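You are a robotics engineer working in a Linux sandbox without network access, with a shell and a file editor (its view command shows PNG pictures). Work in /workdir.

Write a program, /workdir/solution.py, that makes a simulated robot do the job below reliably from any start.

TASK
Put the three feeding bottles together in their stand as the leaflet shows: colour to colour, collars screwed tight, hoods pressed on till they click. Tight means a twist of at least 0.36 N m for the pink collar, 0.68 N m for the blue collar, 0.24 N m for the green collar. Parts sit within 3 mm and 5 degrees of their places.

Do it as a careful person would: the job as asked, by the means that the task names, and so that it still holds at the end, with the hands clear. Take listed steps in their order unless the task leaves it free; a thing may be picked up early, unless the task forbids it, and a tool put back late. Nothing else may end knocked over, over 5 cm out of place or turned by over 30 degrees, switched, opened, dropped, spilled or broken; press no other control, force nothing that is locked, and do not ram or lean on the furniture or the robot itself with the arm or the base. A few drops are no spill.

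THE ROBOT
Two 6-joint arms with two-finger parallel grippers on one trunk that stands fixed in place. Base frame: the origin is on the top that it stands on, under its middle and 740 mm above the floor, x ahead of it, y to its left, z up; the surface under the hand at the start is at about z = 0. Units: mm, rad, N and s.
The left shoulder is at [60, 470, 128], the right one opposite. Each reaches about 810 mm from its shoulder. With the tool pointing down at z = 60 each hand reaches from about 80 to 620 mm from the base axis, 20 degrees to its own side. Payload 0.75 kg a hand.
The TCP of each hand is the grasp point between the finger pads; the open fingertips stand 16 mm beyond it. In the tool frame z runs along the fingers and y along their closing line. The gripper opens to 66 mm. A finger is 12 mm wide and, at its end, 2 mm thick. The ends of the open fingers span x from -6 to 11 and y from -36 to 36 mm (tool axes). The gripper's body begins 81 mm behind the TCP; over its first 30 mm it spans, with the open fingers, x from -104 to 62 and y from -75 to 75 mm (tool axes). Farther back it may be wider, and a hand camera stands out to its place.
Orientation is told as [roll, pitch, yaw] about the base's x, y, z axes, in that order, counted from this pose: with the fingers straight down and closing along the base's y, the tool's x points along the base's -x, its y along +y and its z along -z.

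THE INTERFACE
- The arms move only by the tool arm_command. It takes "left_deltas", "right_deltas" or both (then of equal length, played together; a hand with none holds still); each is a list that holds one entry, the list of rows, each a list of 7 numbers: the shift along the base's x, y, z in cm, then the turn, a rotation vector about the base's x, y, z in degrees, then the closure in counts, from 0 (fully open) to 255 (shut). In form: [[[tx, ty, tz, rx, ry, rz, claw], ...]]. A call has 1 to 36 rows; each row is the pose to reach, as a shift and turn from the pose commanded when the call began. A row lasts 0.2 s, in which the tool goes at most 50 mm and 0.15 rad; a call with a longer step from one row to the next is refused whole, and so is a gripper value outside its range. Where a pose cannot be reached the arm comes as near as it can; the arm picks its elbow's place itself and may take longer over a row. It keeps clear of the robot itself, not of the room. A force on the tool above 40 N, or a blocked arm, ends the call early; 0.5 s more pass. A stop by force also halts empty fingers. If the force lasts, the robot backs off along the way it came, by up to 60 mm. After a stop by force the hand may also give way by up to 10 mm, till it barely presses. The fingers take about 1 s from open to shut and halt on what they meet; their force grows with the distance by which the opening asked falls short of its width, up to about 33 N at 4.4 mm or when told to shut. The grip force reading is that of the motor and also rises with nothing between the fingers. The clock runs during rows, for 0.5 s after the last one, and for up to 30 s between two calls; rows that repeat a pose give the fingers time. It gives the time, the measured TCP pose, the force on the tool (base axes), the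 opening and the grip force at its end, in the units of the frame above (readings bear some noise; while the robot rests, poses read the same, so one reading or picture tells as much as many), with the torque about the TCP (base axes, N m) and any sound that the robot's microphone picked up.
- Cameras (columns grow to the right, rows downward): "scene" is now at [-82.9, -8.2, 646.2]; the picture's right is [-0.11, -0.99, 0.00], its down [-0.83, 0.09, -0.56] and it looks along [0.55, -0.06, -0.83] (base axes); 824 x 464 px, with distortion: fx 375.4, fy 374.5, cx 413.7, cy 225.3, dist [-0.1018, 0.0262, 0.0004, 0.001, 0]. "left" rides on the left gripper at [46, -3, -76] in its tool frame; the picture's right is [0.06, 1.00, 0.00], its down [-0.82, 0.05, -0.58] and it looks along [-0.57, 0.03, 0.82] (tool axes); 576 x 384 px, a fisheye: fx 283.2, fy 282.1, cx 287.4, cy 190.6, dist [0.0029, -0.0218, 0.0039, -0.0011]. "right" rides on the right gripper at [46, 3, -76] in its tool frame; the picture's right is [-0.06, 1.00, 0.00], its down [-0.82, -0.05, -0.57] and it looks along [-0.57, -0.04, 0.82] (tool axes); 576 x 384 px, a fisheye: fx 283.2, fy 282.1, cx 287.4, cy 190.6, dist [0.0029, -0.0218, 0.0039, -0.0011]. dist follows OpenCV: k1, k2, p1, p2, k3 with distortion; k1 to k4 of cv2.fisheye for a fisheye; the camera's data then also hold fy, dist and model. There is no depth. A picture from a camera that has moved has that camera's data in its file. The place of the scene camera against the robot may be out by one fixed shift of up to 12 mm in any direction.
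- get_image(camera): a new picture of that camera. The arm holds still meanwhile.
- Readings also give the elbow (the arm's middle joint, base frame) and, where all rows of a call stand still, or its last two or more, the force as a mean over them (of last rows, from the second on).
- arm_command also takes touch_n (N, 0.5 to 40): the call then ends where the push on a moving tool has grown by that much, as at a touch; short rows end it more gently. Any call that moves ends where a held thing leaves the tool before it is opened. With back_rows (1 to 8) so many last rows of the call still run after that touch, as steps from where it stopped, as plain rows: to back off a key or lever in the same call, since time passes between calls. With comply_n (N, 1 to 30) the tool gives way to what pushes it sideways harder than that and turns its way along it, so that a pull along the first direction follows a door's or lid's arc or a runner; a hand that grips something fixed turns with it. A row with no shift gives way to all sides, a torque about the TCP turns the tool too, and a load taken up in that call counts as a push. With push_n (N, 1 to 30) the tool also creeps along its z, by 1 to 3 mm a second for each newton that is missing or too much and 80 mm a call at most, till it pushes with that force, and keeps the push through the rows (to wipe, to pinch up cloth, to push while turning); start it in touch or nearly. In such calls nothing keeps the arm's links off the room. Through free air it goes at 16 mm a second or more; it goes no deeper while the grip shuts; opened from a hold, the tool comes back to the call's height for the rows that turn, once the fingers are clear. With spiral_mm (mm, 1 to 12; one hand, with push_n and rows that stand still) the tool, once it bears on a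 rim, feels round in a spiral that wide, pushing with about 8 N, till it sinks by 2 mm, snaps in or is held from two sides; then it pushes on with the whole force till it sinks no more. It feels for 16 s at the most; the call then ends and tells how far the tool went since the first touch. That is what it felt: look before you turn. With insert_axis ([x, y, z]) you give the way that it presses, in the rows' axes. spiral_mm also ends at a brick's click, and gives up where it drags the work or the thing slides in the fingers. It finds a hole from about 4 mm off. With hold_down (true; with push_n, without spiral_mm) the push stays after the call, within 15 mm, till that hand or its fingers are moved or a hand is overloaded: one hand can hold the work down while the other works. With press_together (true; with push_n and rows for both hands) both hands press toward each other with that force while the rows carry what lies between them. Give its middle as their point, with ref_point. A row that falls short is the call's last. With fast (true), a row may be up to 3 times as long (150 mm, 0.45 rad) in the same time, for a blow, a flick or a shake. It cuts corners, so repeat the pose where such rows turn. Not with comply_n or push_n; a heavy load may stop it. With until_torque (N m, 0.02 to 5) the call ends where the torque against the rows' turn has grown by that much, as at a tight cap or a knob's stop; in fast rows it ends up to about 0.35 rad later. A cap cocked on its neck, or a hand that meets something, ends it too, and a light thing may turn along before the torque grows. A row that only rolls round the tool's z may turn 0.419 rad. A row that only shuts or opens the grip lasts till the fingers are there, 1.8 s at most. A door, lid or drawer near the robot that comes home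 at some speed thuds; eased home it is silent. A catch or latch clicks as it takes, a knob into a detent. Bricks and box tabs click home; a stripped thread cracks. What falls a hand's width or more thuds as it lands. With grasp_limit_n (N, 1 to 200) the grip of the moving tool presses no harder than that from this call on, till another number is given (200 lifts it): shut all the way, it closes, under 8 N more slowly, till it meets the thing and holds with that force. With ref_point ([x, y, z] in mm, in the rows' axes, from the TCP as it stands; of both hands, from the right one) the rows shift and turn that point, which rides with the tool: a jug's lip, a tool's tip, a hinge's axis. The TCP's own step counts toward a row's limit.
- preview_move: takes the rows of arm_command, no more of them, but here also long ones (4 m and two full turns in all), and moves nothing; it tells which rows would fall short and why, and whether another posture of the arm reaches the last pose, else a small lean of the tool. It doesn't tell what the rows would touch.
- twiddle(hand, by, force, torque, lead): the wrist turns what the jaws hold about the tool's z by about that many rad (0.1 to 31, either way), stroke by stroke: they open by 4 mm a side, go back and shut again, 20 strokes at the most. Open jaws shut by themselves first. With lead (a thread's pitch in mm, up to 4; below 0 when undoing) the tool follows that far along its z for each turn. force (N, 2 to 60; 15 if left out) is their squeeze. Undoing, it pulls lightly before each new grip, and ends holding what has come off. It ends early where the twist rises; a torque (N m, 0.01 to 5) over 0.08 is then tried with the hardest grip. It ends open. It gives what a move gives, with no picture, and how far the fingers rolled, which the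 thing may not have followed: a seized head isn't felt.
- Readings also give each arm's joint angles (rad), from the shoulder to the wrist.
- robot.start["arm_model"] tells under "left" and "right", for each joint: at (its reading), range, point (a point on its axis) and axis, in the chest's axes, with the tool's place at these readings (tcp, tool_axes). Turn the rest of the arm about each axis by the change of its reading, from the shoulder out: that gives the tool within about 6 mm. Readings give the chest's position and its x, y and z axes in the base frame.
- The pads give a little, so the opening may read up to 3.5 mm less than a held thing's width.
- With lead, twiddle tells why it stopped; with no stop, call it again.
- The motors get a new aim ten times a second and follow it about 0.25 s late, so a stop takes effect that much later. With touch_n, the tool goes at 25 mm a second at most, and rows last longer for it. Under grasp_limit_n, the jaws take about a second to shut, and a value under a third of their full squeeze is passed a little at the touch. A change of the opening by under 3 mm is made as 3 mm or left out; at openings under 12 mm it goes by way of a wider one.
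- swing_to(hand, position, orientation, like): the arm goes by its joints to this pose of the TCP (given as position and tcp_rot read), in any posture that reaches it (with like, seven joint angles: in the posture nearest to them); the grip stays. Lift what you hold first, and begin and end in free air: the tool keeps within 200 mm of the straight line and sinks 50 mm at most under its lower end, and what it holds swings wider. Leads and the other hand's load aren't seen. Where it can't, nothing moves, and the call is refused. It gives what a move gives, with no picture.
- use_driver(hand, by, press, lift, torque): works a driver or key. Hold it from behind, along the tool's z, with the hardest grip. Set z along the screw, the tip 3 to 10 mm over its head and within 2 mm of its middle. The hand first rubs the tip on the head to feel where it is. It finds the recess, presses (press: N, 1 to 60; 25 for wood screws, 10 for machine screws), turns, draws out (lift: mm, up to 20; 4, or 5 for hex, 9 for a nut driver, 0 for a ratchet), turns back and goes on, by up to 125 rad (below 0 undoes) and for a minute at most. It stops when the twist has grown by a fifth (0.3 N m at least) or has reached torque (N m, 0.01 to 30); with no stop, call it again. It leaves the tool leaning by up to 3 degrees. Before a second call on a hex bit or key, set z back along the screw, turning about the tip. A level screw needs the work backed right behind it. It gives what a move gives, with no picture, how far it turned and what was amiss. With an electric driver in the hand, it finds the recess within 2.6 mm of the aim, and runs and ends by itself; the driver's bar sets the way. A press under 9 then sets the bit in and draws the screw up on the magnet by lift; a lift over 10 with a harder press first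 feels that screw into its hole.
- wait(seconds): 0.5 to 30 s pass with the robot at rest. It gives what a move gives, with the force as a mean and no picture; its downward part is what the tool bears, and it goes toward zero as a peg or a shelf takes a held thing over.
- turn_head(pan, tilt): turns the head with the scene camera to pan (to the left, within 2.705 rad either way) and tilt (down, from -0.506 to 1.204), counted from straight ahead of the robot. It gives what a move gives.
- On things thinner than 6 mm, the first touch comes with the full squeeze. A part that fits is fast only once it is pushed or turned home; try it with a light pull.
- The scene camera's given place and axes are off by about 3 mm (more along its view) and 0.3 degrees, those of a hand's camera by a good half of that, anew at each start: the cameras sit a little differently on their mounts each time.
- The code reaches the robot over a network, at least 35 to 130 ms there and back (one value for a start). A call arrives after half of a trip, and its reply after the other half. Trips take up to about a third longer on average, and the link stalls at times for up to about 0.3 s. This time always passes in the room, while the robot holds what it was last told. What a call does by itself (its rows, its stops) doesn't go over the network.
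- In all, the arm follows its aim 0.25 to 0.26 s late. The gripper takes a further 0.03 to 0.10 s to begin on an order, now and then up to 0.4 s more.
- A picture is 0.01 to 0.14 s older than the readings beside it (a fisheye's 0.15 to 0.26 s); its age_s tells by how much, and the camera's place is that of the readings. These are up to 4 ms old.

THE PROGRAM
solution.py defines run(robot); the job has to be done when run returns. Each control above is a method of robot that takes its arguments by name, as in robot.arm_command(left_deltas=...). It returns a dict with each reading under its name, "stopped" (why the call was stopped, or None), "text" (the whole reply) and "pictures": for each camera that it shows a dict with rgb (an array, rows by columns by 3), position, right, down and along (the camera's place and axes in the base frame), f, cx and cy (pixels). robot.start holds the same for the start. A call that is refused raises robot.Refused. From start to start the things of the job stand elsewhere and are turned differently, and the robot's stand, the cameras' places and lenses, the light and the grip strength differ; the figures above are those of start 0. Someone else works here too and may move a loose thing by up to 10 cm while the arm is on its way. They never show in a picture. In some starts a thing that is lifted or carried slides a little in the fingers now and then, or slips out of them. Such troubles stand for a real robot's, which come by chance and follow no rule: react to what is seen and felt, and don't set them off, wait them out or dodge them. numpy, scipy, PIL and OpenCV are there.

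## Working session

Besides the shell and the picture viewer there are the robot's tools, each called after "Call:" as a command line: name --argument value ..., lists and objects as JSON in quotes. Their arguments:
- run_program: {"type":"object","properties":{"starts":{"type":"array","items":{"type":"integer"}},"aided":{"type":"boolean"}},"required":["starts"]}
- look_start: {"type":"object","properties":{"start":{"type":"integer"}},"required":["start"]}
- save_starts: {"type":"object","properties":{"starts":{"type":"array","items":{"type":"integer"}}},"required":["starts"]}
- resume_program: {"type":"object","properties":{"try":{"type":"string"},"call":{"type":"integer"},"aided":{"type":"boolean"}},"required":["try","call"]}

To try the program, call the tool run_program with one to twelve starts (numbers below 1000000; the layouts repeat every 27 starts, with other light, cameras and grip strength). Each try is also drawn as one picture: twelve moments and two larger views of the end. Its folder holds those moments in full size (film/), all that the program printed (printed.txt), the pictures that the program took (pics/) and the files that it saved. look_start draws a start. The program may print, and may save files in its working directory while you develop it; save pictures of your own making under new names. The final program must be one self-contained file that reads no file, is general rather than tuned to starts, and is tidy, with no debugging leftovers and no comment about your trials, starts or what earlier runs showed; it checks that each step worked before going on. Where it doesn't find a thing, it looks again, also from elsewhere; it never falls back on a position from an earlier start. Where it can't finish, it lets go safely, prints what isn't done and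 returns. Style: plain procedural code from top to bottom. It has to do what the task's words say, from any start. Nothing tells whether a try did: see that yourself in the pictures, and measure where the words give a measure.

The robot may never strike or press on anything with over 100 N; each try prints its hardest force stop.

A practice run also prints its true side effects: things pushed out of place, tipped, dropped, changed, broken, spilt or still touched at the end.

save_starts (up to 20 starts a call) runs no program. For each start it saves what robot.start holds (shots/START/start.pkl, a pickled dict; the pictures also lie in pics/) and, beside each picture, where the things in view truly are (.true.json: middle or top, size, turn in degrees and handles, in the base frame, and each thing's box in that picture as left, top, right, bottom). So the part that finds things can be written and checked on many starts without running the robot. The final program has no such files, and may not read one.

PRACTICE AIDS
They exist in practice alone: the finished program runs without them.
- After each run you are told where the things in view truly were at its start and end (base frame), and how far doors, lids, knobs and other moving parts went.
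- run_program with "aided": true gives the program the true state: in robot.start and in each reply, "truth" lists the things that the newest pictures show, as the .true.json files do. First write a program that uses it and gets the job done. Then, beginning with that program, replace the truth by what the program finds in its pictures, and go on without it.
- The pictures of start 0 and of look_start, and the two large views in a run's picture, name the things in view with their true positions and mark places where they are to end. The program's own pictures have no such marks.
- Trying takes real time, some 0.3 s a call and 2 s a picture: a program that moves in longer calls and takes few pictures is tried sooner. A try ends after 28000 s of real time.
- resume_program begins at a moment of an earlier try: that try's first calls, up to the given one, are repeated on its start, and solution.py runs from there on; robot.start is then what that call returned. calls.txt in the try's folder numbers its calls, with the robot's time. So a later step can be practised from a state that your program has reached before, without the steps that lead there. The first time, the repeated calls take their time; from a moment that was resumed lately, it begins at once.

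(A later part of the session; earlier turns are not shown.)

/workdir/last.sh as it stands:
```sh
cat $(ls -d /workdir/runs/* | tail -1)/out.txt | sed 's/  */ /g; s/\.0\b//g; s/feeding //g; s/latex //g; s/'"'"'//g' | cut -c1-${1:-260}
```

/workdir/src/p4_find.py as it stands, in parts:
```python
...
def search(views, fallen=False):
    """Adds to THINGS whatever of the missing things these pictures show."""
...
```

```bash
cd /workdir; cat > lg.sh <<'E'
#!/bin/sh
# sh lg.sh RUN START FROM TO : the trace between two call numbers
awk -v a=$3 -v b=$4 '/^ *[0-9]+ +[0-9]+ /{n=$1} n>=a && n<=b' runs/$1_start$2/out.txt | grep -v 'follow_stand\|^            <\|put_down\|look_around $' | sed 's/  */ /g; s/\[ /[/g; s/latex //g; s/ true z / z/; s/in tool/T/' | cut -c1-170
E
sh lg.sh 020 0 129 290
```

```text
 132 173 refit -> <teat [521.5 -267.0 8.3] 0°> err [-0.6 0.9 0.3] z31 tilt 0 yaw 8 sup 0.90 
 134 177 settle -> [-0.4 0.1 0.1] F [-2.0 -0.5 1.3] w 46.1 
 135 179 close_on -> right teat F [-3.3 -0.9 1.5] w 24.6 
 137 181 check_hold -> <teat [520.1 -263.3 55.6] 1°> err [-0.6 0.8 0.6] z78 tilt 0 yaw 8 T [19.4 0.8 19.6] [-46.1 -1.0 -34.0] sup 0.90 w 22.3 
 141 184 check_hold -> <teat [529.4 59.8 179.0] 1°> err [-3.8 -0.1 0.0] z202 tilt 1 yaw 2 T [19.8 0.7 19.6] [-45.7 -0.7 -34.5] sup 0.77 w 22.3 
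 143 188 settle -> [-0.3 0.8 -0.1] F [-2.7 -2.1 0.1] w 22.3 
 144 189 lower -> 5.93 (aim -1) off [2.9 0.9] F [0.2 0.1 5.7] w 22.3 
 145 192 wiggle -> 5.76 off [-0.9 0.5] F [7.4 6.4 3.6] w 22.3 
 146 195 wiggle -> 5.66 off [-0.5 -0.3] F [6.5 7.1 2.6] w 22.3 
 146 195 insert -> False 
 150 197 check_hold -> <teat [532.8 57.1 173.8] 2°> err [-3.9 1.0 -0.2] z197 tilt 2 yaw 2 T [19.4 0.8 19.6] [-45.1 -0.5 -35.3] sup 0.87 w 22.3 
 152 200 settle -> [-0.3 0.6 1.0] F [1.8 0.8 2.3] w 22.3 
 153 201 lower -> 4.06 (aim -1) off [0.4 1.3] F [4.1 4.6 8.7] w 22.1 
 154 204 wiggle -> 4.14 off [-2.9 0.1] F [6.8 7.1 4.5] w 22.1 
 155 207 wiggle -> 4.17 off [-1.9 0.1] F [6.5 7.4 3.9] w 22.1 
 155 207 insert -> False 
 159 209 check_hold -> <teat [525.8 54.6 165.1] 12°> err [-4.4 0.2 0.6] z187 tilt 8 yaw 2 T [22.3 0.7 14.7] [-50.6 -0.4 -26.8] sup 0.62 w 22.1 
 160 211 settle -> [-0.2 -0.5 0.4] F [7.8 6.8 0.3] w 22.1 
 161 213 lower -> 5.41 (aim -1) off [0.1 1.3] F [-2.7 -3.2 6.4] w 22.3 
 162 216 wiggle -> 4.25 off [-1.4 -0.4] F [6.3 6.4 3.5] w 22.1 
 163 219 wiggle -> 2.35 off [-1.9 0.4] F [4.9 6.9 4.0] w 22.1 
 163 219 insert -> True 
 168 222 check_seated X <teat [534.5 62.4 141.8] 18°> err [11.0 2.3 7.7] z156 tilt 82 yaw 76 sup 0.45
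Setback: the teat doesn't sit right
 168 222 recover 
 170 227 transfer <teat [534.5 62.4 141.8] 18°> <teat [532.4 58.6 136.5] 0° in pink>
 170 227 pick_up right <teat [534.5 62.4 141.8] 18°> axes(tilt 77 head 74)
 174 230 search -> missing [('teat', 'latex')] 
 174 230 refit X <teat [531.0 62.5 144.8] 22°> err [6.8 1.0 10.1] z156 tilt 82 yaw 76 sup 0.33
Setback: the teat isn't as expected
 174 230 recover 
 178 236 search -> missing [('teat', 'latex')] 
 180 239 search -> missing [('teat', 'latex')] 
 182 243 search -> missing [('teat', 'latex')] 
 184 246 search -> missing [] 
 184 246 look_around -> missing []
 184 246 transfer <teat [657.1 -166.4 5.7] 20°> <teat [532.4 58.9 136.6] 0° in pink>
 185 250 pick_up right <teat [657.1 -166.4 5.7] 20°> axes(tilt 40 head 7)
 189 253 search -> missing [] 
 189 253 refit X <teat [656.8 -166.9 5.4] 22°> err [-0.7 2.1 -0.2] z27 tilt 23 yaw -10 sup 0.98
Setback: the teat isn't as expected
 189 253 recover 
 189 253 transfer <teat [656.7 -166.9 5.5] 21°> <teat [532.5 58.6 136.8] 0° in pink>
 189 253 pick_up right <teat [656.7 -166.9 5.5] 21°> axes(tilt 39 head 7)
 193 255 refit -> <teat [655.8 -167.0 6.0] 22°> err [-1.4 2.2 0.3] z27 tilt 23 yaw -10 sup 0.85 
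 194 258 settle -> [1.4 -0.3 1.1] F [-8.4 -3.9 -0.3] w 46.1 
 195 260 close_on -> right teat F [-6.7 -4.5 1.5] w 24.6 
 197 263 check_hold -> <teat [653.2 -167.8 52.7] 23°> err [-3.8 2.3 0.9] z73 tilt 23 yaw -10 T [21.1 0.6 16.3] [-49.6 -0.3 -28.7] sup 0.71 w 22.0 
 201 266 check_hold -> <teat [533.4 58.0 179.9] 1°> err [-4.5 -0.5 -0.1] z203 tilt 1 yaw 51 T [20.7 1.0 16.5] [-50.0 -0.2 -27.9] sup 0.44 w 22.0 
 204 270 settle -> [-0.3 1.5 -17.7] F [5.2 3.6 8.8] w 22.1 
 205 273 lower -> 23.73 (aim -1) off [0.3 1.2] F [3.1 1.0 18.9] w 23.9 
 206 276 wiggle -> 25.74 off [-4.2 -0.2] F [4.5 4.2 8.6] w 24.5 
 207 279 wiggle -> 25.84 off [-6.3 0.9] F [4.3 4.7 8.1] w 24.5 
 207 279 insert -> False 
 211 281 check_hold -> <teat [523.2 58.2 171.1] 7°> err [-4.7 -0.2 -0.1] z194 tilt 6 yaw 50 T [19.5 0.9 16.7] [-50.6 -1.0 -26.9] sup 0.68 w 22.3 
 214 285 settle -> [3.9 -4.8 -15.2] F [-3.1 1.3 20.1] w 27.9 
 215 288 lower -> 25.93 (aim -1) off [-1.0 0.9] F [-2.2 2.1 21.8] w 28.4 
 216 290 wiggle -> 28.13 off [-4.5 -6.0] F [0.2 1.6 10.0] w 27.7 
 217 294 wiggle -> 27.14 off [-0.2 -8.7] F [1.5 1.0 10.4] w 27.4 
 217 294 insert -> False 
 221 295 check_hold -> <teat [526.2 31.5 168.5] 26°> err [-4.7 0.4 0.2] z189 tilt 27 yaw 39 T [20.4 1.2 5.9] [-57.2 -0.3 -3.9] sup 0.51 w 23.7 
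 224 301 settle -> [32.0 54.5 79.4] F [-5.0 -4.6 0.2] w 21.8 
 225 307 lower -> -6.30 (aim -1) off [-14.6 -9.4] F [-5.5 -8.0 -0.5] w 21.8 
 225 307 insert -> True 
 ! 226 None | thud
 230 311 check_seated X <teat [532.4 58.5 136.5] 0°> err [0.4 2.5 115.5] z44 tilt 19 yaw 112 sup 0.08
Setback: the teat doesn't sit right
 230 311 recover 
 236 321 search -> missing [] 
 236 321 look_around -> missing []
 236 321 transfer <teat [593.3 -33.3 7.9] 1°> <teat [532.4 58.5 136.5] 0° in pink>
 236 321 pick_up right <teat [593.3 -33.3 7.9] 1°> axes(tilt 53 head 60)
 240 326 search -> missing [] 
 240 326 refit X <teat [592.6 -33.7 8.0] 0°> err [-2.4 2.3 -0.0] z31 tilt 0 yaw 2 sup 0.88
Setback: the teat isn't as expected
 240 326 recover 
 240 326 transfer <teat [592.8 -33.6 8.1] 1°> <teat [532.3 59.0 137.0] 0° in pink>
 240 326 pick_up right <teat [592.8 -33.6 8.1] 1°> axes(tilt 61 head 67)
 244 331 refit -> <teat [592.8 -33.7 8.0] 0°> err [-2.2 2.2 -0.0] z31 tilt 0 yaw 2 sup 0.89 
 247 338 settle -> [-1.2 22.2 3.3] F [-0.2 -1.2 5.0] w 45.9 
 249 342 close_on X right teat F [-1.7 -0.8 1.8] w 0.0
Setback: the right hand didn't get hold of the teat
 249 342 recover 
 251 346 transfer <teat [592.8 -33.7 8.0] 0°> <teat [532.1 58.9 137.0] 0° in pink>
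 251 346 pick_up right <teat [592.8 -33.7 8.0] 0°> axes(tilt 60 head 68)
 255 350 refit -> <teat [598.8 -32.2 8.6] 0°> err [-0.3 6.8 -2.4] z34 tilt 19 yaw -2 sup 0.47 
 258 356 settle -> [-2.6 21.9 3.9] F [-0.1 -1.3 6.6] w 45.9 
 259 359 close_on -> right teat F [-1.9 -0.7 3.1] w 23.2 
 261 362 check_hold -> <teat [598.8 -39.5 76.7] 22°> err [2.2 10.2 -1.1] z99 tilt 50 yaw -21 T [-0.4 6.7 23.4] [-37.5 -19.3 -38.8] sup 0.40 w 20.9 
 265 365 check_hold -> <teat [524.8 30.9 194.9] 19°> err [-0.1 5.0 -1.4] z218 tilt 43 yaw -18 T [0.9 7.5 20.8] [-36.9 -19.3 -39.3] sup 0.53 w 20.7 
 269 368 check_hold -> <teat [524.6 28.5 184.8] 21°> err [-0.9 4.2 0.3] z206 tilt 42 yaw -17 T [2.7 6.4 18.5] [-37.5 -19.2 -38.9] sup 0.52 w 20.6 
 273 370 check_hold -> <teat [520.9 24.0 190.1] 24°> err [-1.1 4.0 1.1] z210 tilt 41 yaw -15 T [3.2 5.8 17.6] [-38.2 -19.1 -38.2] sup 0.55 w 20.4 
 277 373 check_hold -> <teat [515.2 19.0 198.2] 23°> err [-2.6 2.8 2.4] z217 tilt 40 yaw -9 T [0.8 4.8 18.2] [-29.3 -18.9 -45.5] sup 0.65 w 20.4 
Setback: can't bring the teat to its place
 277 373 recover 
 ! 279 None | thud
 284 379 search -> missing [] 
 284 379 look_around -> missing []
 284 379 transfer <teat [652.0 -12.4 6.7] 27°> <teat [446.4 58.7 135.6] 0° in blue>
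 284 379 pick_up right <teat [652.0 -12.4 6.7] 27°> axes(tilt 54 head 34)
Setback: row 6 steps farther than a row can; nothing moved
 285 379 recover 
Traceback (most recent call last):
 File "solution.py", line 1818, in persist
 step(robot, *arguments)
 ~~~~^^^^^^^^^^^^^^^^^^^
 File "solution.py", line 1871, in seat_part
 transfer(robot, part, goal)
 ~~~~~~~~^^^^^^^^^^^^^^^^^^^
 File "/workdir/tracer.py", line 53, in g
 try: r=f(*a,**k)
 ~^^^^^^^^
 File "solution.py", line 1608, in transfer
 pick_up(robot, hand, part, axes)
 ~~~~~~~^^^^^^^^^^^^^^^^^^^^^^^^^
 File "/workdir/tracer.py", line 53, in g
 try: r=f(*a,**k)
 ~^^^^^^^^
 File "solution.py", line 1494, in pick_up
 refit(part, come_near(robot, hand, planned, axes))
 ~~~~~~~~~^^^^^^^^^^^^^^^^^^^^^^^^^^^^
 File "solution.py", line 1433, in come_near
 travel(robot, hand, tcp - APPROACH * axes[:, 2], axes)
 ~~~~~~^^^^^^^^^^^^^^^^^^^^^^^^^^^^^^^^^^^^^^^^^^^^^^^^
 File "solution.py", line 1422, in travel
 unless_stopped(drive(robot, {hand: with_lead(hand, paced(hand, corners))}, rest=2))
 ~~~~~^^^^^^^^^^^^^^^^^^^^^^^^^^^^^^^^^^^^^^^^^^^^^^^^^^^^^^^^^^^^^^
 File "solution.py", line 280, in drive
 reply = robot.arm_command(**rows, **options)
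 File "/workdir/tracer.py", line 12, in f
 try: r=getattr(s.r,name)(**k)
 ~~~~~~~~~~~~~~~~~^^^^^
Refused: row 6 steps farther than a row can; nothing moved

During handling of the above exception, another exception occurred:

Traceback (most recent call last):
 File "/workdir/tracer.py", line 101, in traced
 try: run(r)
 ~~~^^^
 File "solution.py", line 1914, in run
 persist(robot, seat_part, kind, colour)
 ~~~~~~~^^^^^^^^^^^^^^^^^^^^^^^^^^^^^^^^
 File "/workdir/tracer.py", line 87, in checkpointed
 return persist(robot,step,*a)
 File "solution.py", line 1822, in persist
 recover(robot)
 ~~~~~~~^^^^^^^
 File "/workdir/tracer.py", line 53, in g
 try: r=f(*a,**k)
 ~^^^^^^^^
 File "solution.py", line 1808, in recover
 let_go(robot, hand, min(opening_now(hand) + 20, 66))
 ~~~~~~^^^^^^^^^^^^^^^^^^^^^^^^^^^^^^^^^^^^^^^^^^^^^^
 File "solution.py", line 1459, in let_go
 glide(robot, hand, tcp - APPROACH * axes[:, 2] + 2 * UP, axes, rest=1)
 ~~~~~^^^^^^^^^^^^^^^^^^^^^^^^^^^^^^^^^^^^^^^^^^^^^^^^^^^^^^^^^^^^^^^^^
 File "solution.py", line 304, in glide
 return drive(robot, {hand: with_lead(hand, np.vstack([path, path[-1]]), force)}, rest)
 File "solution.py", line 280, in drive
 reply = robot.arm_command(**rows, **options)
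 File "/workdir/tracer.py", line 12, in f
 try: r=getattr(s.r,name)(**k)
 ~~~~~~~~~~~~~~~~~^^^^^
Refused: row 1 steps farther than a row can; nothing moved
 287 382 END ["the teat of the pink bottle isn't in place", "the collar of the pink bottle isn't in place", "the hood of the pink bottle isn't in place", "the teat of the
```

```bash
cd /workdir; cat > ins.py <<'E'
import sys,re,glob
run,kind=sys.argv[1:3]
for d in sorted(glob.glob(f'runs/{run}_start*'),key=lambda s:int(s.split('start')[1])):
    cur=None; line=''
    for l in open(d+'/out.txt'):
        l=re.sub(' +',' ',l).replace('[ ','[')
        m=re.match(r' ?(\d+) \d+ pick_up (\w+) <\w+ (\w+).*axes\((.*)\)',l)
        if m:
            if line and cur==kind: print(line)
            cur=m[3]; line=f"s{d.split('start')[1]}#{m[1]} {m[2][0]} {m[4].replace('tilt ','t').replace(' head ','h')}:"
        m=re.search(r'settle -> \[(.*?)\]',l)
        if m:
            v=[float(x) for x in m[1].split()]; e=(v[0]**2+v[1]**2)**.5
            if e>1.6 or abs(v[2])>3: line+=' S(%.0f,%.0f)'%(e,v[2])
        m=re.search(r'(lower|wiggle) -> (\S+).*off \[(.*?)\] F \[(.*?)\]',l)
        if m: line+=' %s%.1f(%s;%.0f)'%(m[1][0],float(m[2]),m[3].replace(' ',','),float(m[4].split()[2]))
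        if 'insert ->' in l: line+=' '+l.split()[4][0]
        m=re.search(r'check_seated (\S+).*z (\d+) tilt (\d+)',l)
        if m: line+=' =z%s,%s°'%(m[2],m[3])
        if 'Setback:' in l and line and '!' not in line: line+=' !'+l[9:40].strip()
        if re.search('screw_collar|press_hood',l):
            if line and cur==kind: print(line)
            line=''; cur=None
    if line and cur==kind: print(line)
E
python3 ins.py 020 teat | cut -c1-260
```

```text
s0#128 r t52h52: l5.9(2.9,0.9;6) w5.8(-0.9,0.5;4) w5.7(-0.5,-0.3;3) F l4.1(0.4,1.3;9) w4.1(-2.9,0.1;4) w4.2(-1.9,0.1;4) F l5.4(0.1,1.3;6) w4.2(-1.4,-0.4;4) w2.4(-1.9,0.4;4) T =z156,82° !the latex teat doesn't sit righ
s0#170 r t77h74: !the latex teat isn't as expecte
s0#185 r t40h7: !the latex teat isn't as expecte
s0#189 r t39h7: S(2,-18) l23.7(0.3,1.2;19) w25.7(-4.2,-0.2;9) w25.8(-6.3,0.9;8) F S(6,-15) l25.9(-1.0,0.9;22) w28.1(-4.5,-6.0;10) w27.1(-0.2,-8.7;10) F S(63,79) l-6.3(-14.6,-9.4;-0) T =z44,19° !the latex teat doesn't sit righ
s0#236 r t53h60: !the latex teat isn't as expecte
s0#240 r t61h67: S(22,3) !the right hand didn't get hold
s0#251 r t60h68: S(22,4) !can't bring the teat to its pla
s0#284 r t54h34: !row 6 steps farther than a row
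s1#33 r t23h7: l0.0(-0.1,-0.2;7) !the stand has been moved
s1#139 r t37h-0: l1.1(-0.3,2.4;7) T =z160,0°
s1#160 r t22h0: S(2,-1) l0.5(1.4,1.2;3) T =z160,0°
s2#92 r t17h146: l1.6(-0.3,2.0;3) T =z160,0°
s2#113 r t30h90: !the right hand didn't get hold
s2#122 r t30h90: S(2,1) l1.3(-1.6,1.8;5) T =z160,0°
s3#117 r t30h-0: l1.1(-2.4,-1.4;0) T =z160,0°
s3#138 l t45h-52: !the left hand didn't get hold o
s3#147 l t45h-52: l1.8(-1.8,-1.8;9) T =z160,0°
s3#169 l t37h-90: S(3,-4) S(0,-3) l2.0(-1.0,0.2;3) T =z160,0°
s4#161 r t51h90: !the latex teat isn't as expecte
s4#165 r t53h60: !the latex teat isn't as expecte
s4#169 r t53h90: !the right hand didn't get hold
s4#178 r t53h90: l6.6(0.7,1.8;8) w7.1(-0.8,-0.3;4) w7.3(-1.0,-0.4;3) F l7.0(1.7,-0.3;6) w7.4(0.3,-1.2;3) w7.7(0.4,-1.5;3) F l6.7(2.0,1.9;9) w7.5(-0.4,-1.1;4) w7.1(0.6,-0.6;3) F l7.3(1.8,1.6;8) w7.5(-1.2,2.3;3) w8.2(-0.8,0.3;3) F S(2,5) l5.4(0.9,0.5;1) w4.9(1.3
s4#250 r t53h90: !the right hand didn't get hold
s4#259 r t53h90: !the right hand didn't get hold
s4#268 r t53h90: !the right hand didn't get hold
s4#278 r t45h60: S(2,-2) l5.7(2.7,1.1;9) w5.4(0.1,-0.6;5) w3.5(-0.3,-1.3;4) F l7.2(3.1,2.4;10) w6.9(0.8,-0.7;4) w7.1(0.4,-0.5;4) F l7.5(0.5,2.3;6) w7.7(-1.4,-0.2;4) w7.7(-0.6,0.4;4) F l7.1(1.2,2.6;8) w6.5(-2.0,1.2;4) w6.1(-2.3,0.9;4) F l5.9(2.2,2.1;10) w4.5(-0
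s4#352 r t45h60: l7.3(2.9,2.6;9) w7.0(0.1,0.9;3) w6.9(-0.2,0.8;5) F S(2,1) l8.3(0.3,-0.2;7) w8.3(-0.6,-2.2;3) w8.4(-0.2,-2.2;5) F l7.2(2.9,2.6;9) w7.0(2.2,0.1;3) w7.2(2.1,-0.7;4) F l5.7(1.3,2.9;9) w3.3(-2.4,0.9;3) w2.4(-1.4,-1.2;4) T =z13,114° !the latex teat 
s4#409 r t46h60: l5.2(3.0,0.3;8) w3.8(-0.9,-0.1;5) w2.6(-1.2,-1.5;4) l2.3(-0.4,-0.5;5) T =z158,74° !the latex teat doesn't sit righ
s4#434 l t22h-15: !the latex teat isn't as expecte
s4#451 r t30h22: !the latex teat isn't as expecte
s4#455 r t31h22: S(4,-15) l24.7(5.4,-1.1;21) w22.1(-6.1,-4.3;8) w-7.9(-7.4,-8.0;0) T =z150,33° !the latex teat doesn't sit righ
s4#504 l t33h-138: !the latex teat isn't as expecte
s5#116 r t30h0: l1.5(0.2,0.4;7) T =z160,1°
s5#136 r t22h-0: l1.7(0.4,0.5;11) T =z159,1°
s5#157 l t45h-60: l4.3(0.4,-2.0;11) w3.8(0.6,-0.0;7) w3.3(0.4,0.6;6) F S(2,-1) l5.4(-1.3,-0.8;4) w5.6(-1.9,-0.4;4) w5.4(-1.5,0.1;3) F l0.7(-0.0,0.3;8) T =z158,1°
s6#138 l t37h-22: !the latex teat isn't as expecte
s6#143 r t52h90: l6.2(1.9,1.3;8) w6.2(0.4,-0.6;2) w6.4(0.4,-0.7;3) F l5.7(2.9,1.5;8) w1.7(0.2,-1.2;2) T =z160,0°
s6#177 l t33h-20: !the left hand didn't get hold o
s6#186 l t35h-20: l0.1(1.0,0.6;9) T =z160,0°
s7#126 r t52h-67: !the right hand didn't get hold
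s7#135 r t53h-68: l5.6(-0.9,3.6;9) w5.0(-2.3,0.9;3) w4.7(-2.6,-0.2;4) F S(2,2) l4.2(2.2,-2.3;8) w2.4(-0.6,-2.0;4) T =z156,82° !the latex teat doesn't sit righ
s7#168 l t41h-60: !the latex teat isn't as expecte
s7#187 r t52h60: !the latex teat isn't as expecte
s7#191 r t52h60: S(2,-3) l12.2(3.0,-1.7;13) w1.9(-5.6,-1.9;3) T =z155,30° !the latex teat doesn't sit righ
s7#219 l t35h-22: !the left hand didn't get hold o
s7#228 l t37h-22: !the left hand didn't get hold o
s7#237 l t37h-22: !the stand isn't where it was l2.0(-1.1,0.4;8)
s7#261 l t39h-22: l-3.4(-2.7,-0.5;3) T =z21,114° !the latex teat doesn't sit righ
s7#289 l t30h56: !the latex teat isn't as expecte
s8#167 r t23h38: l1.4(0.3,1.5;10) T =z160,0°
s8#186 r t23h52: !the right hand didn't get hold
s8#195 r t23h52: !the right hand didn't get hold
s8#204 r t23h52: !the right hand didn't get hold
s8#213 r t23h-45: !the right hand didn't get hold
s8#222 r t22h53: !the right hand didn't get hold
s8#231 r t23h-45: !the right hand didn't get hold
s8#241 r t23h-45: !the right hand didn't get hold
s8#251 l t38h-67: !the left hand didn't get hold o
s8#260 l t38h-67: !the left hand didn't get hold o
s8#269 l t38h-75: l5.5(3.2,-0.3;7) w4.6(3.1,2.3;4) w4.8(2.8,2.5;5) F l5.8(1.7,0.4;6) w5.2(-0.1,2.1;3) w5.1(0.5,1.6;4) F l6.8(2.8,0.3;6) w5.0(3.2,3.5;3) w4.8(3.0,4.4;4) F l4.4(-0.3,-1.8;9) w3.7(1.1,1.0;3) w3.7(1.0,2.3;2) F S(1,3) l4.1(0.2,0.7;5) w3.3(0.3,1.2;1)
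s8#339 l t30h22: l4.8(2.3,-1.5;8) w1.8(1.1,3.2;3) T =z156,80° !the latex teat doesn't sit righ
s8#362 l t48h-15: !the left hand didn't get hold o
s8#372 r t60h15: !the latex teat isn't as expecte
s8#387 r t37h75: !the right hand didn't get hold
s8#396 r t22h-45: !the right hand didn't get hold
s8#405 r t22h53: !the right hand didn't get hold
s8#414 r t23h45: !the right hand didn't get hold
s8#423 r t23h45: !the right hand didn't get hold
s8#432 r t22h45: !the right hand didn't get hold
s8#441 r t23h45: !the right hand didn't get hold
s8#450 r t23h37: !the latex teat isn't as expecte
s8#454 r t37h83: S(2,-18) l25.7(0.4,3.0;20) w28.4(-4.9,-0.6;10) w28.4(-7.1,0.5;11) F S(5,20) l-15.8(-2.0,-4.3;2) T =z150,54° !the latex teat doesn't sit righ
s9#136 r t22h-0: l1.4(-1.2,2.6;9) T =z160,0°
s9#155 r t23h22: l2.4(-0.8,0.9;4) T =z160,0°
s9#177 l t52h-150: l2.8(-0.6,-1.3;8) l2.5(-0.1,-1.4;11) T =z160,0°
```

```bash
cd /workdir; for s in 0 1 2 3 4 5 6 7 8 9; do echo "s$s teat ok: $(grep 'close_on ->.*teat' runs/020_start$s/out.txt | sed 's/.* w //' | tr -d '\n') X: $(grep 'close_on X' runs/020_start$s/out.txt | awk '{printf "%s#%s:%s ", $6, $1, $NF}')"; done; for k in bottle collar hood; do echo $k; python3 ins.py 020 $k | sed 's/([^)]*;\([-0-9]*\))/;\1/g' | cut -c1-150 | awk -v k=$k 'k!="bottle" || /!|w[0-9]/'; done
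```

```text
s0 teat ok: 24.6 24.6 23.2  X: teat#249:0.0 
s1 teat ok: 23.4 23.8 22.4  X: 
s2 teat ok: 25.1 23.6  X: teat#120:31.5 
s3 teat ok: 24.1 23.8 22.4  X: teat#145:30.7 collar#348:0.0 collar#370:0.0 bottle#452:43.6 bottle#463:43.2 bottle#474:41.9 bottle#485:44.6 bottle#496:41.6 bottle#507:44.2 bottle#518:44.2 
s4 teat ok: 25.0 23.2 24.8 25.2 24.6  X: teat#176:31.8 teat#257:31.6 teat#266:32.4 teat#276:31.6 
s5 teat ok: 23.2 24.1 24.5  X: 
s6 teat ok: 24.4 24.1  X: teat#184:31.4 collar#273:44.6 
s7 teat ok: 23.2 23.0 24.4 24.4  X: teat#133:31.0 teat#226:30.6 teat#235:30.7 
s8 teat ok: 24.7 23.1 22.4 23.3  X: teat#193:31.3 teat#202:32.1 teat#211:31.6 teat#220:32.1 teat#229:31.3 teat#239:32.1 teat#248:31.5 teat#258:31.1 teat#267:31.1 teat#369:30.3 teat#394:32.1 teat#403:31.6 teat#412:31.6 teat#421:31.3 teat#430:31.3 teat#439:31.6 teat#448:31.6 
s9 teat ok: 23.4 23.0 24.5  X: hood#646:14.0 
bottle
s4#99 r t38h30: S(3,-1) l24.1;12 w14.6;1 l3.2;8 F l11.5;-1 l2.7;13 T =z81,0°
s7#50 l t30h-0: S(4,-4) l23.2;3 w12.8;-1 l2.0;7 T =z81,0°
s8#144 r t31h22: S(3,-2) l19.7;1 w9.2;1 l2.5;8 T =z81,0°
collar
s1#182 l t60h-7: l10.7;8 w1.8;1 T =z147,0°
s1#203 l t45h30: S(4,-1) l7.5;6 w1.2;0 T =z147,0°
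s2#145 l t53h-53: l12.1;11 w11.3;5 w11.3;4 F l4.0;8 l4.0;11 F S(1,3) l2.3;4 T =z147,0°
s2#184 r t22h22: l1.4;2 T =z147,0°
s3#192 l t53h-135: l0.7;5 T =z147,0°
s3#215 l t46h7: S(2,-3) l0.9;4 T =z147,0°
s3#239 r t22h-22: l1.8;4 T =z147,0°
s4#33 l t38h-38: !the pink collar isn't as expect
s4#38 r t51h37: l1.2;10
s5#197 r t46h45: l8.4;11 w2.1;3 T =z147,1°
s5#218 l t52h-98: l0.8;1 T =z146,1°
s5#240 r t27h15: l10.3;11 w1.7;1 T =z145,1°
s6#33 r t38h98: l0.4;8
s6#208 r t57h-15: !the pink collar isn't as expect
s6#212 r t53h60: S(3,4) l10.9;6 w11.1;5 w2.2;3 T =z147,0°
s8#73 l t45h45: l0.6;6
s8#491 r t60h90: l0.6;4 T =z147,0° !no room to screw the pink colla
s9#198 l t38h-67: l13.9;12 w14.2;5 w15.6;6 F l14.5;11 w14.8;4 w15.9;5 F l14.8;12 w14.7;4 w16.2;6 F l6.6;4 l5.0;12 F l14.9;12 w15.0;5 w16.3;6 F !the pi
s9#266 l t37h45: S(4,-1) !can't bring the collar to its p
s9#361 l t45h30: l3.7;4 l4.2;5 F l3.3;4 l3.5;7 F l11.2;6 w3.9;-1 l3.9;7 F l4.3;5 l4.5;6 F l11.7;9 w4.3;0 l4.7;6 F !the blue collar doesn't go into l4.
s9#422 l t45h38: l4.0;7 l9.7;2 F l15.7;3 w4.9;0 l3.3;9 F S(2,-6) l21.9;2 w22.0;1 w23.1;2 F l2.0;7 T =z146,1°
s9#472 r t54h37: l11.0;10 w11.0;6 w11.2;5 F l10.0;10 w1.4;2 T =z147,1°
hood
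s1#378 r t49h61: l9.1;5 w9.6;5 w10.5;5 F l1.2;7 T =z171,0°
s1#427 l t45h23: !can't bring the hood to its pla
s1#476 l t44h-98: !the blue hood isn't as expected
s1#480 l t44h-127: l1.5;5 T =z171,0°
s2#322 l t52h-113: S(1,3) l3.4;6 w3.0;3 w3.8;6 F l3.5;10 w3.2;4 w2.7;5 l3.5;9 F l8.0;10 w8.7;6 w9.1;4 F l4.2;7 w3.6;6 w4.4;7 F l4.6;8 w4.5;5 w4.7;5 F 
s2#411 r t25h-28: !the blue hood isn't as expected
s2#440 r t28h-7: !the blue hood isn't as expected
s2#471 r t48h-83: !the blue hood isn't as expected
s2#500 r t34h173: !the blue hood isn't as expected
s2#531 l t53h-128: S(2,-1) l2.4;7 T =z171,0°
s3#521 r t40h61: S(1,-3) l8.9;4 w9.6;4 w10.5;5 F l8.0;5 w3.6;4 w3.4;1 F l6.5;2 w2.3;4 T =z171,0°
s3#578 l t53h8: S(2,-21) !can't bring the hood to its pla
s3#627 l t53h-98: !the blue hood isn't as expected
s3#631 l t56h-113: S(1,-18) !can't bring the hood to its pla
s3#680 l t52h-60: !the blue hood isn't as expected
s3#684 l t52h-97: S(1,-18) !can't bring the hood to its pla
s3#733 l t53h-67: !the blue hood isn't as expected
s3#737 l t53h-67: S(3,-19) !can't bring the hood to its pla
s3#786 l t54h-135: !the blue hood isn't as expected
s3#790 l t45h-150: S(1,-14) !can't bring the hood to its pla
s3#839 l t49h-79: !the blue hood isn't as expected
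s3#843 l t49h-79: l10.3;10 w5.5;2 w6.5;3 F l10.0;10 w11.3;4 w12.8;3 F l10.4;9 w5.3;2 w4.8;2 F S(2,2) l9.1;10 w3.6;1 w3.5;5 F l8.4;8 w9.4;5 w6.3;4 F !t
s3#912 l t43h-79: l8.2;10 w9.4;5 w10.3;5 F l4.1;6 w3.8;2 w3.4;1 F S(5,7) l4.2;2 w4.9;2 w5.4;2 F S(9,-6) l33.9;-2 w34.2;-0 w38.1;2 F S(16,-26) l35.4;23
s4#484 l t46h-60: l1.3;8 !the blue hood isn't as expected
s5#439 r t38h-45: !the pink hood isn't as expected
s5#444 r t31h-68: l8.9;13 w9.4;5 w10.0;5 F l9.0;6 w10.0;4 w10.6;6 F l9.4;6 w10.0;5 w11.1;7 F l3.3;4 w4.1;5 w4.3;5 F l8.6;6 w8.4;5 w9.5;6 F !the pink h
s5#510 r t30h23: l2.6;6 l2.0;8 T =z171,1°
s5#551 l t53h-112: l1.1;4 T =z170,1°
s5#624 l t37h-90: S(3,-2) l2.0;7 T =z169,1°
s6#340 r t48h-83: l1.7;6 T =z171,0°
s9#303 l t23h-75: l9.1;1
s9#322 l t22h15: l8.4;1
s9#342 l t23h90: l8.9;2
s9#637 l t37h23: S(27,-44) !the left hand didn't get hold o
s9#648 l t38h-60: !the blue hood isn't as expected
s9#652 l t36h-60: !the blue hood isn't as expected
s9#656 l t34h-68: S(7,-23) !can't bring the hood to its pla
s9#705 l t38h-67: !the blue hood isn't as expected
s9#709 l t37h-90: l1.8;6 T =z170,1°
s9#749 l t60h-83: l4.1;8 w3.0;4 w3.1;4 T =z171,1°
```

```bash
cd /workdir; sh lg.sh 020 1 32 62 | grep -v 'settle\|close_on'; echo ...; sh lg.sh 020 1 222 378 | sed 's/ hold F.*//; s/screw_stroke -> //' | cut -c1-130
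```

```text
 32 33 search -> missing [] 
 32 33 search -> missing [] 
 32 33 calibrate -> missing []
 32 33 best_stand_place -> <green ring [378.3 -74.8 18.0] 1°> <blue ring [462.0 -60.0 18.0] 1°> <pink ring [545.7 -45.2 18.0] 1°> (cpu 14)
 32 33 move_aside <teat [388.7 -48.3 7.9] 0°> <green ring [378.3 -74.8 18.0] 1°> <blue ring [462.0 -60.0 18.0] 1°> <pink ring [545.7 -45.2 18.0] 1°>
 32 33 transfer <teat [388.7 -48.3 7.9] 0°> <teat [525.0 -300.0 8.0] 0°>
 33 59 pick_up right <teat [388.7 -48.3 7.9] 0°> axes(tilt 23 head 7)
 37 62 refit -> <teat [388.9 -48.6 8.2] 0°> err [0.9 0.4 0.2] z31 tilt 0 yaw -163 sup 0.90 
 41 69 check_hold -> <teat [388.0 -46.3 54.6] 1°> err [0.2 0.7 1.6] z76 tilt 0 yaw -163 T [12.5 1.2 25.5] [-22.2 0.4 -52.8] sup 0.99 w 21.8 
 45 73 check_hold -> <teat [526.9 -301.8 51.0] 0°> err [0.8 -0.7 -0.0] z74 tilt 0 yaw -67 T [12.6 -0.2 25.7] [-22.4 0.6 -52.8] sup 1.00 w 21.8 
 46 75 lower -> 0.02 (aim 0) off [-0.1 -0.2] F [-2.7 -0.6 7.4] w 21.8 
 51 79 refit -> <teat [524.2 -300.3 8.1] 0°> err [0.2 -0.2 0.1] z31 tilt 0 yaw -68 sup 0.99 
 51 79 carry_stand <green ring [378.3 -74.8 18.0] 1°> <blue ring [462.0 -60.0 18.0] 1°> <pink ring [545.7 -45.2 18.0] 1°>
Setback: the stand has been moved
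 55 83 recover 
 55 83 best_stand_place -> <green ring [378.3 -74.8 18.0] 1°> <blue ring [462.0 -60.0 18.0] 1°> <pink ring [545.7 -45.2 18.0] 1°> 
 55 83 carry_stand <green ring [378.3 -74.8 18.0] 1°> <blue ring [462.0 -60.0 18.0] 1°> <pink ring [545.7 -45.2 18.0] 1°>
...
 226 285 check_seated -> <blue collar [465.4 -59.2 135.8] 0° in blue> err [1.4 -0.2 0.3] z147 tilt 0 yaw -104 sup 0.95 
 226 285 screw_collar <pink ring [548.7 -42.8 18.3] 1°> plan(right tilt 32 first 71 stroke 45 hold h82 tilt 76 merit 25)
 231 291 settle -> [-0.0 -1.4 2.4] F [-6.0 5.1 1.3] w 66.0 
 232 292 close_on -> left bottle F [-5.0 4.4 1.1] w 52.8 
 237 298 settle -> [-0.3 0.5 1.3] F [-9.7 -6.4 -2.0] w 65.7 
 240 306 turned 0 head 25/25.95 own 0.11 hold 0.04 wary 0 z 145.8 F [-3.8 -6.6 19.2] w 53.8
 244 318 turned 46 head 25/25.95 own 0.10 hold 0.06 wary 0 z 144.5 F [-3.1 -6.2 19.6] w 53.8
 248 328 turned 92 head 25/25.95 own 0.19 hold -0.01 wary 0 z 144.3 F [0.5 -2.1 19.8] w 53.8
 252 338 turned 138 head 25/25.95 own 0.15 hold -0.02 wary 0 z 143.5 F [-0.2 -4.0 19.0] w 53.5
 256 347 turned 183 head 25/25.95 own 0.10 hold -0.05 wary 0 z 143.6 F [-1.5 -5.1 18.7] w 53.5
 260 356 turned 230 head 25/25.95 own 0.14 hold -0.04 wary 0 z 142.5 F [0.7 -5.1 18.4] w 53.5
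 262 360 close_on -> right collar F [-10.4 -6.0 0.6] w 53.1 
 264 365 turned 275 head 25/25.95 own 0.12 hold -0.04 wary 0 z 141.9 F [-0.5 -5.5 19.0] w 53.1
 266 370 close_on -> right collar F [-4.2 -2.5 0.0] w 53.1 
 268 375 turned 321 head 25/25.95 own 0.16 hold -0.01 wary 0 z 141.7 F [1.9 -3.0 20.1] w 53.1
 270 380 close_on -> right collar F [-1.4 0.8 1.5] w 52.1 
 272 385 turned 367 head 25/25.95 own 0.19 hold -0.04 wary 0 z 140.9 F [1.6 -3.5 18.8] w 52.1
 274 390 close_on -> right collar F [-10.4 -5.5 -0.6] w 52.8 
 276 394 turned 413 head 25/25.95 own 0.15 hold -0.03 wary 0 z 140.9 F [6.8 2.0 21.1] w 52.5
 278 399 close_on -> right collar F [4.9 4.2 6.6] w 52.8 
 280 403 turned 459 head 25/25.95 own 0.12 hold -0.03 wary 0 z 141.0 F [0.2 -3.7 18.1] w 52.8
 282 408 close_on -> right collar F [1.5 1.8 3.5] w 52.8 
 284 413 turned 505 head 25/25.95 own 0.13 hold 0.02 wary 0 z 140.7 F [1.3 -3.7 17.4] w 52.5
 286 418 close_on -> right collar F [-4.0 -0.6 -0.2] w 52.1 
 288 422 turned 551 head 25/25.95 own 0.17 hold -0.03 wary 0 z 141.2 F [0.3 -3.6 18.5] w 52.1
 290 428 close_on -> right collar F [-7.6 -4.8 0.3] w 52.5 
 292 432 turned 597 head 25/25.95 own 0.14 hold 0.04 wary 0 z 140.5 F [-0.6 -3.5 18.2] w 52.5
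 294 437 close_on -> right collar F [-10.8 -6.8 0.3] w 52.5 
 296 441 turned 643 head 25/25.95 own 0.12 hold -0.02 wary 0 z 139.8 F [-1.0 -3.7 18.7] w 52.5
 298 446 close_on -> right collar F [-6.8 -3.4 -0.7] w 51.8 
 300 451 turned 689 head 25/25.95 own 0.10 hold -0.02 wary 0 z 139.9 F [0.8 -5.0 17.7] w 51.8
 302 456 close_on -> right collar F [-8.9 -3.9 0.2] w 51.5 
 ! 304 stopped in row 7 (right hand): the torque grew by the amount asked; the commanded pose is now the measured one | None
 307 463 turned 735 head 41/39.98 own 0.75 hold -0.62 wary 4 z 138.9 F [4.5 2.4 13.5] w 51.5
 316 474 screw_collar <blue ring [461.9 -63.5 18.8] 1°> plan(right tilt 25 first 105 stroke 110 hold h82 tilt 85 merit 25)
 323 481 settle -> [-1.5 -0.9 2.7] F [1.3 -0.4 1.0] w 65.7 
 324 483 close_on -> left bottle F [-2.9 1.6 2.7] w 52.5 
 331 491 settle -> [0.0 1.0 1.7] F [2.4 1.6 2.5] w 66.0 
 334 501 turned 0 head -6/-4.93 own 0.17 hold -0.06 wary 0 z 144.1 F [0.4 -6.0 18.6] w 53.8
 338 518 turned 111 head -6/-4.93 own 0.16 hold 0.08 wary 0 z 148.6 F [0.7 -6.3 20.8] w 53.8
 342 533 turned 222 head -6/-4.93 own 0.18 hold -0.00 wary 0 z 147.0 F [0.0 -8.4 20.9] w 53.8
 346 550 turned 333 head -6/-4.93 own 0.19 hold -0.02 wary 0 z 145.3 F [-1.0 -7.6 20.7] w 53.8
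 350 564 turned 443 head -6/-4.93 own 0.19 hold 0.02 wary 0 z 145.0 F [0.4 -7.3 19.7] w 54.1
 354 581 turned 554 head -6/-4.93 own 0.20 hold -0.03 wary 0 z 144.0 F [-0.2 -7.6 21.5] w 54.1
 358 597 turned 665 head -6/-4.93 own 0.29 hold -0.07 wary 0 z 142.2 F [1.7 -6.7 18.7] w 54.1
 ! 362 stopped in row 3 (right hand): the torque grew by the amount asked; the commanded pose is now the measured one | None
 368 612 turned 776 head 90/85.55 own 0.93 hold -0.73 wary 4 z 142.2 F [1.5 5.8 26.2] w 54.8
 377 623 transfer <pink hood [566.6 -384.0 4.6] 13°> <pink hood [546.4 -48.3 146.6] 0° in pink>
 378 628 pick_up right <pink hood [566.6 -384.0 4.6] 13°> axes(tilt 49 head 61)
```

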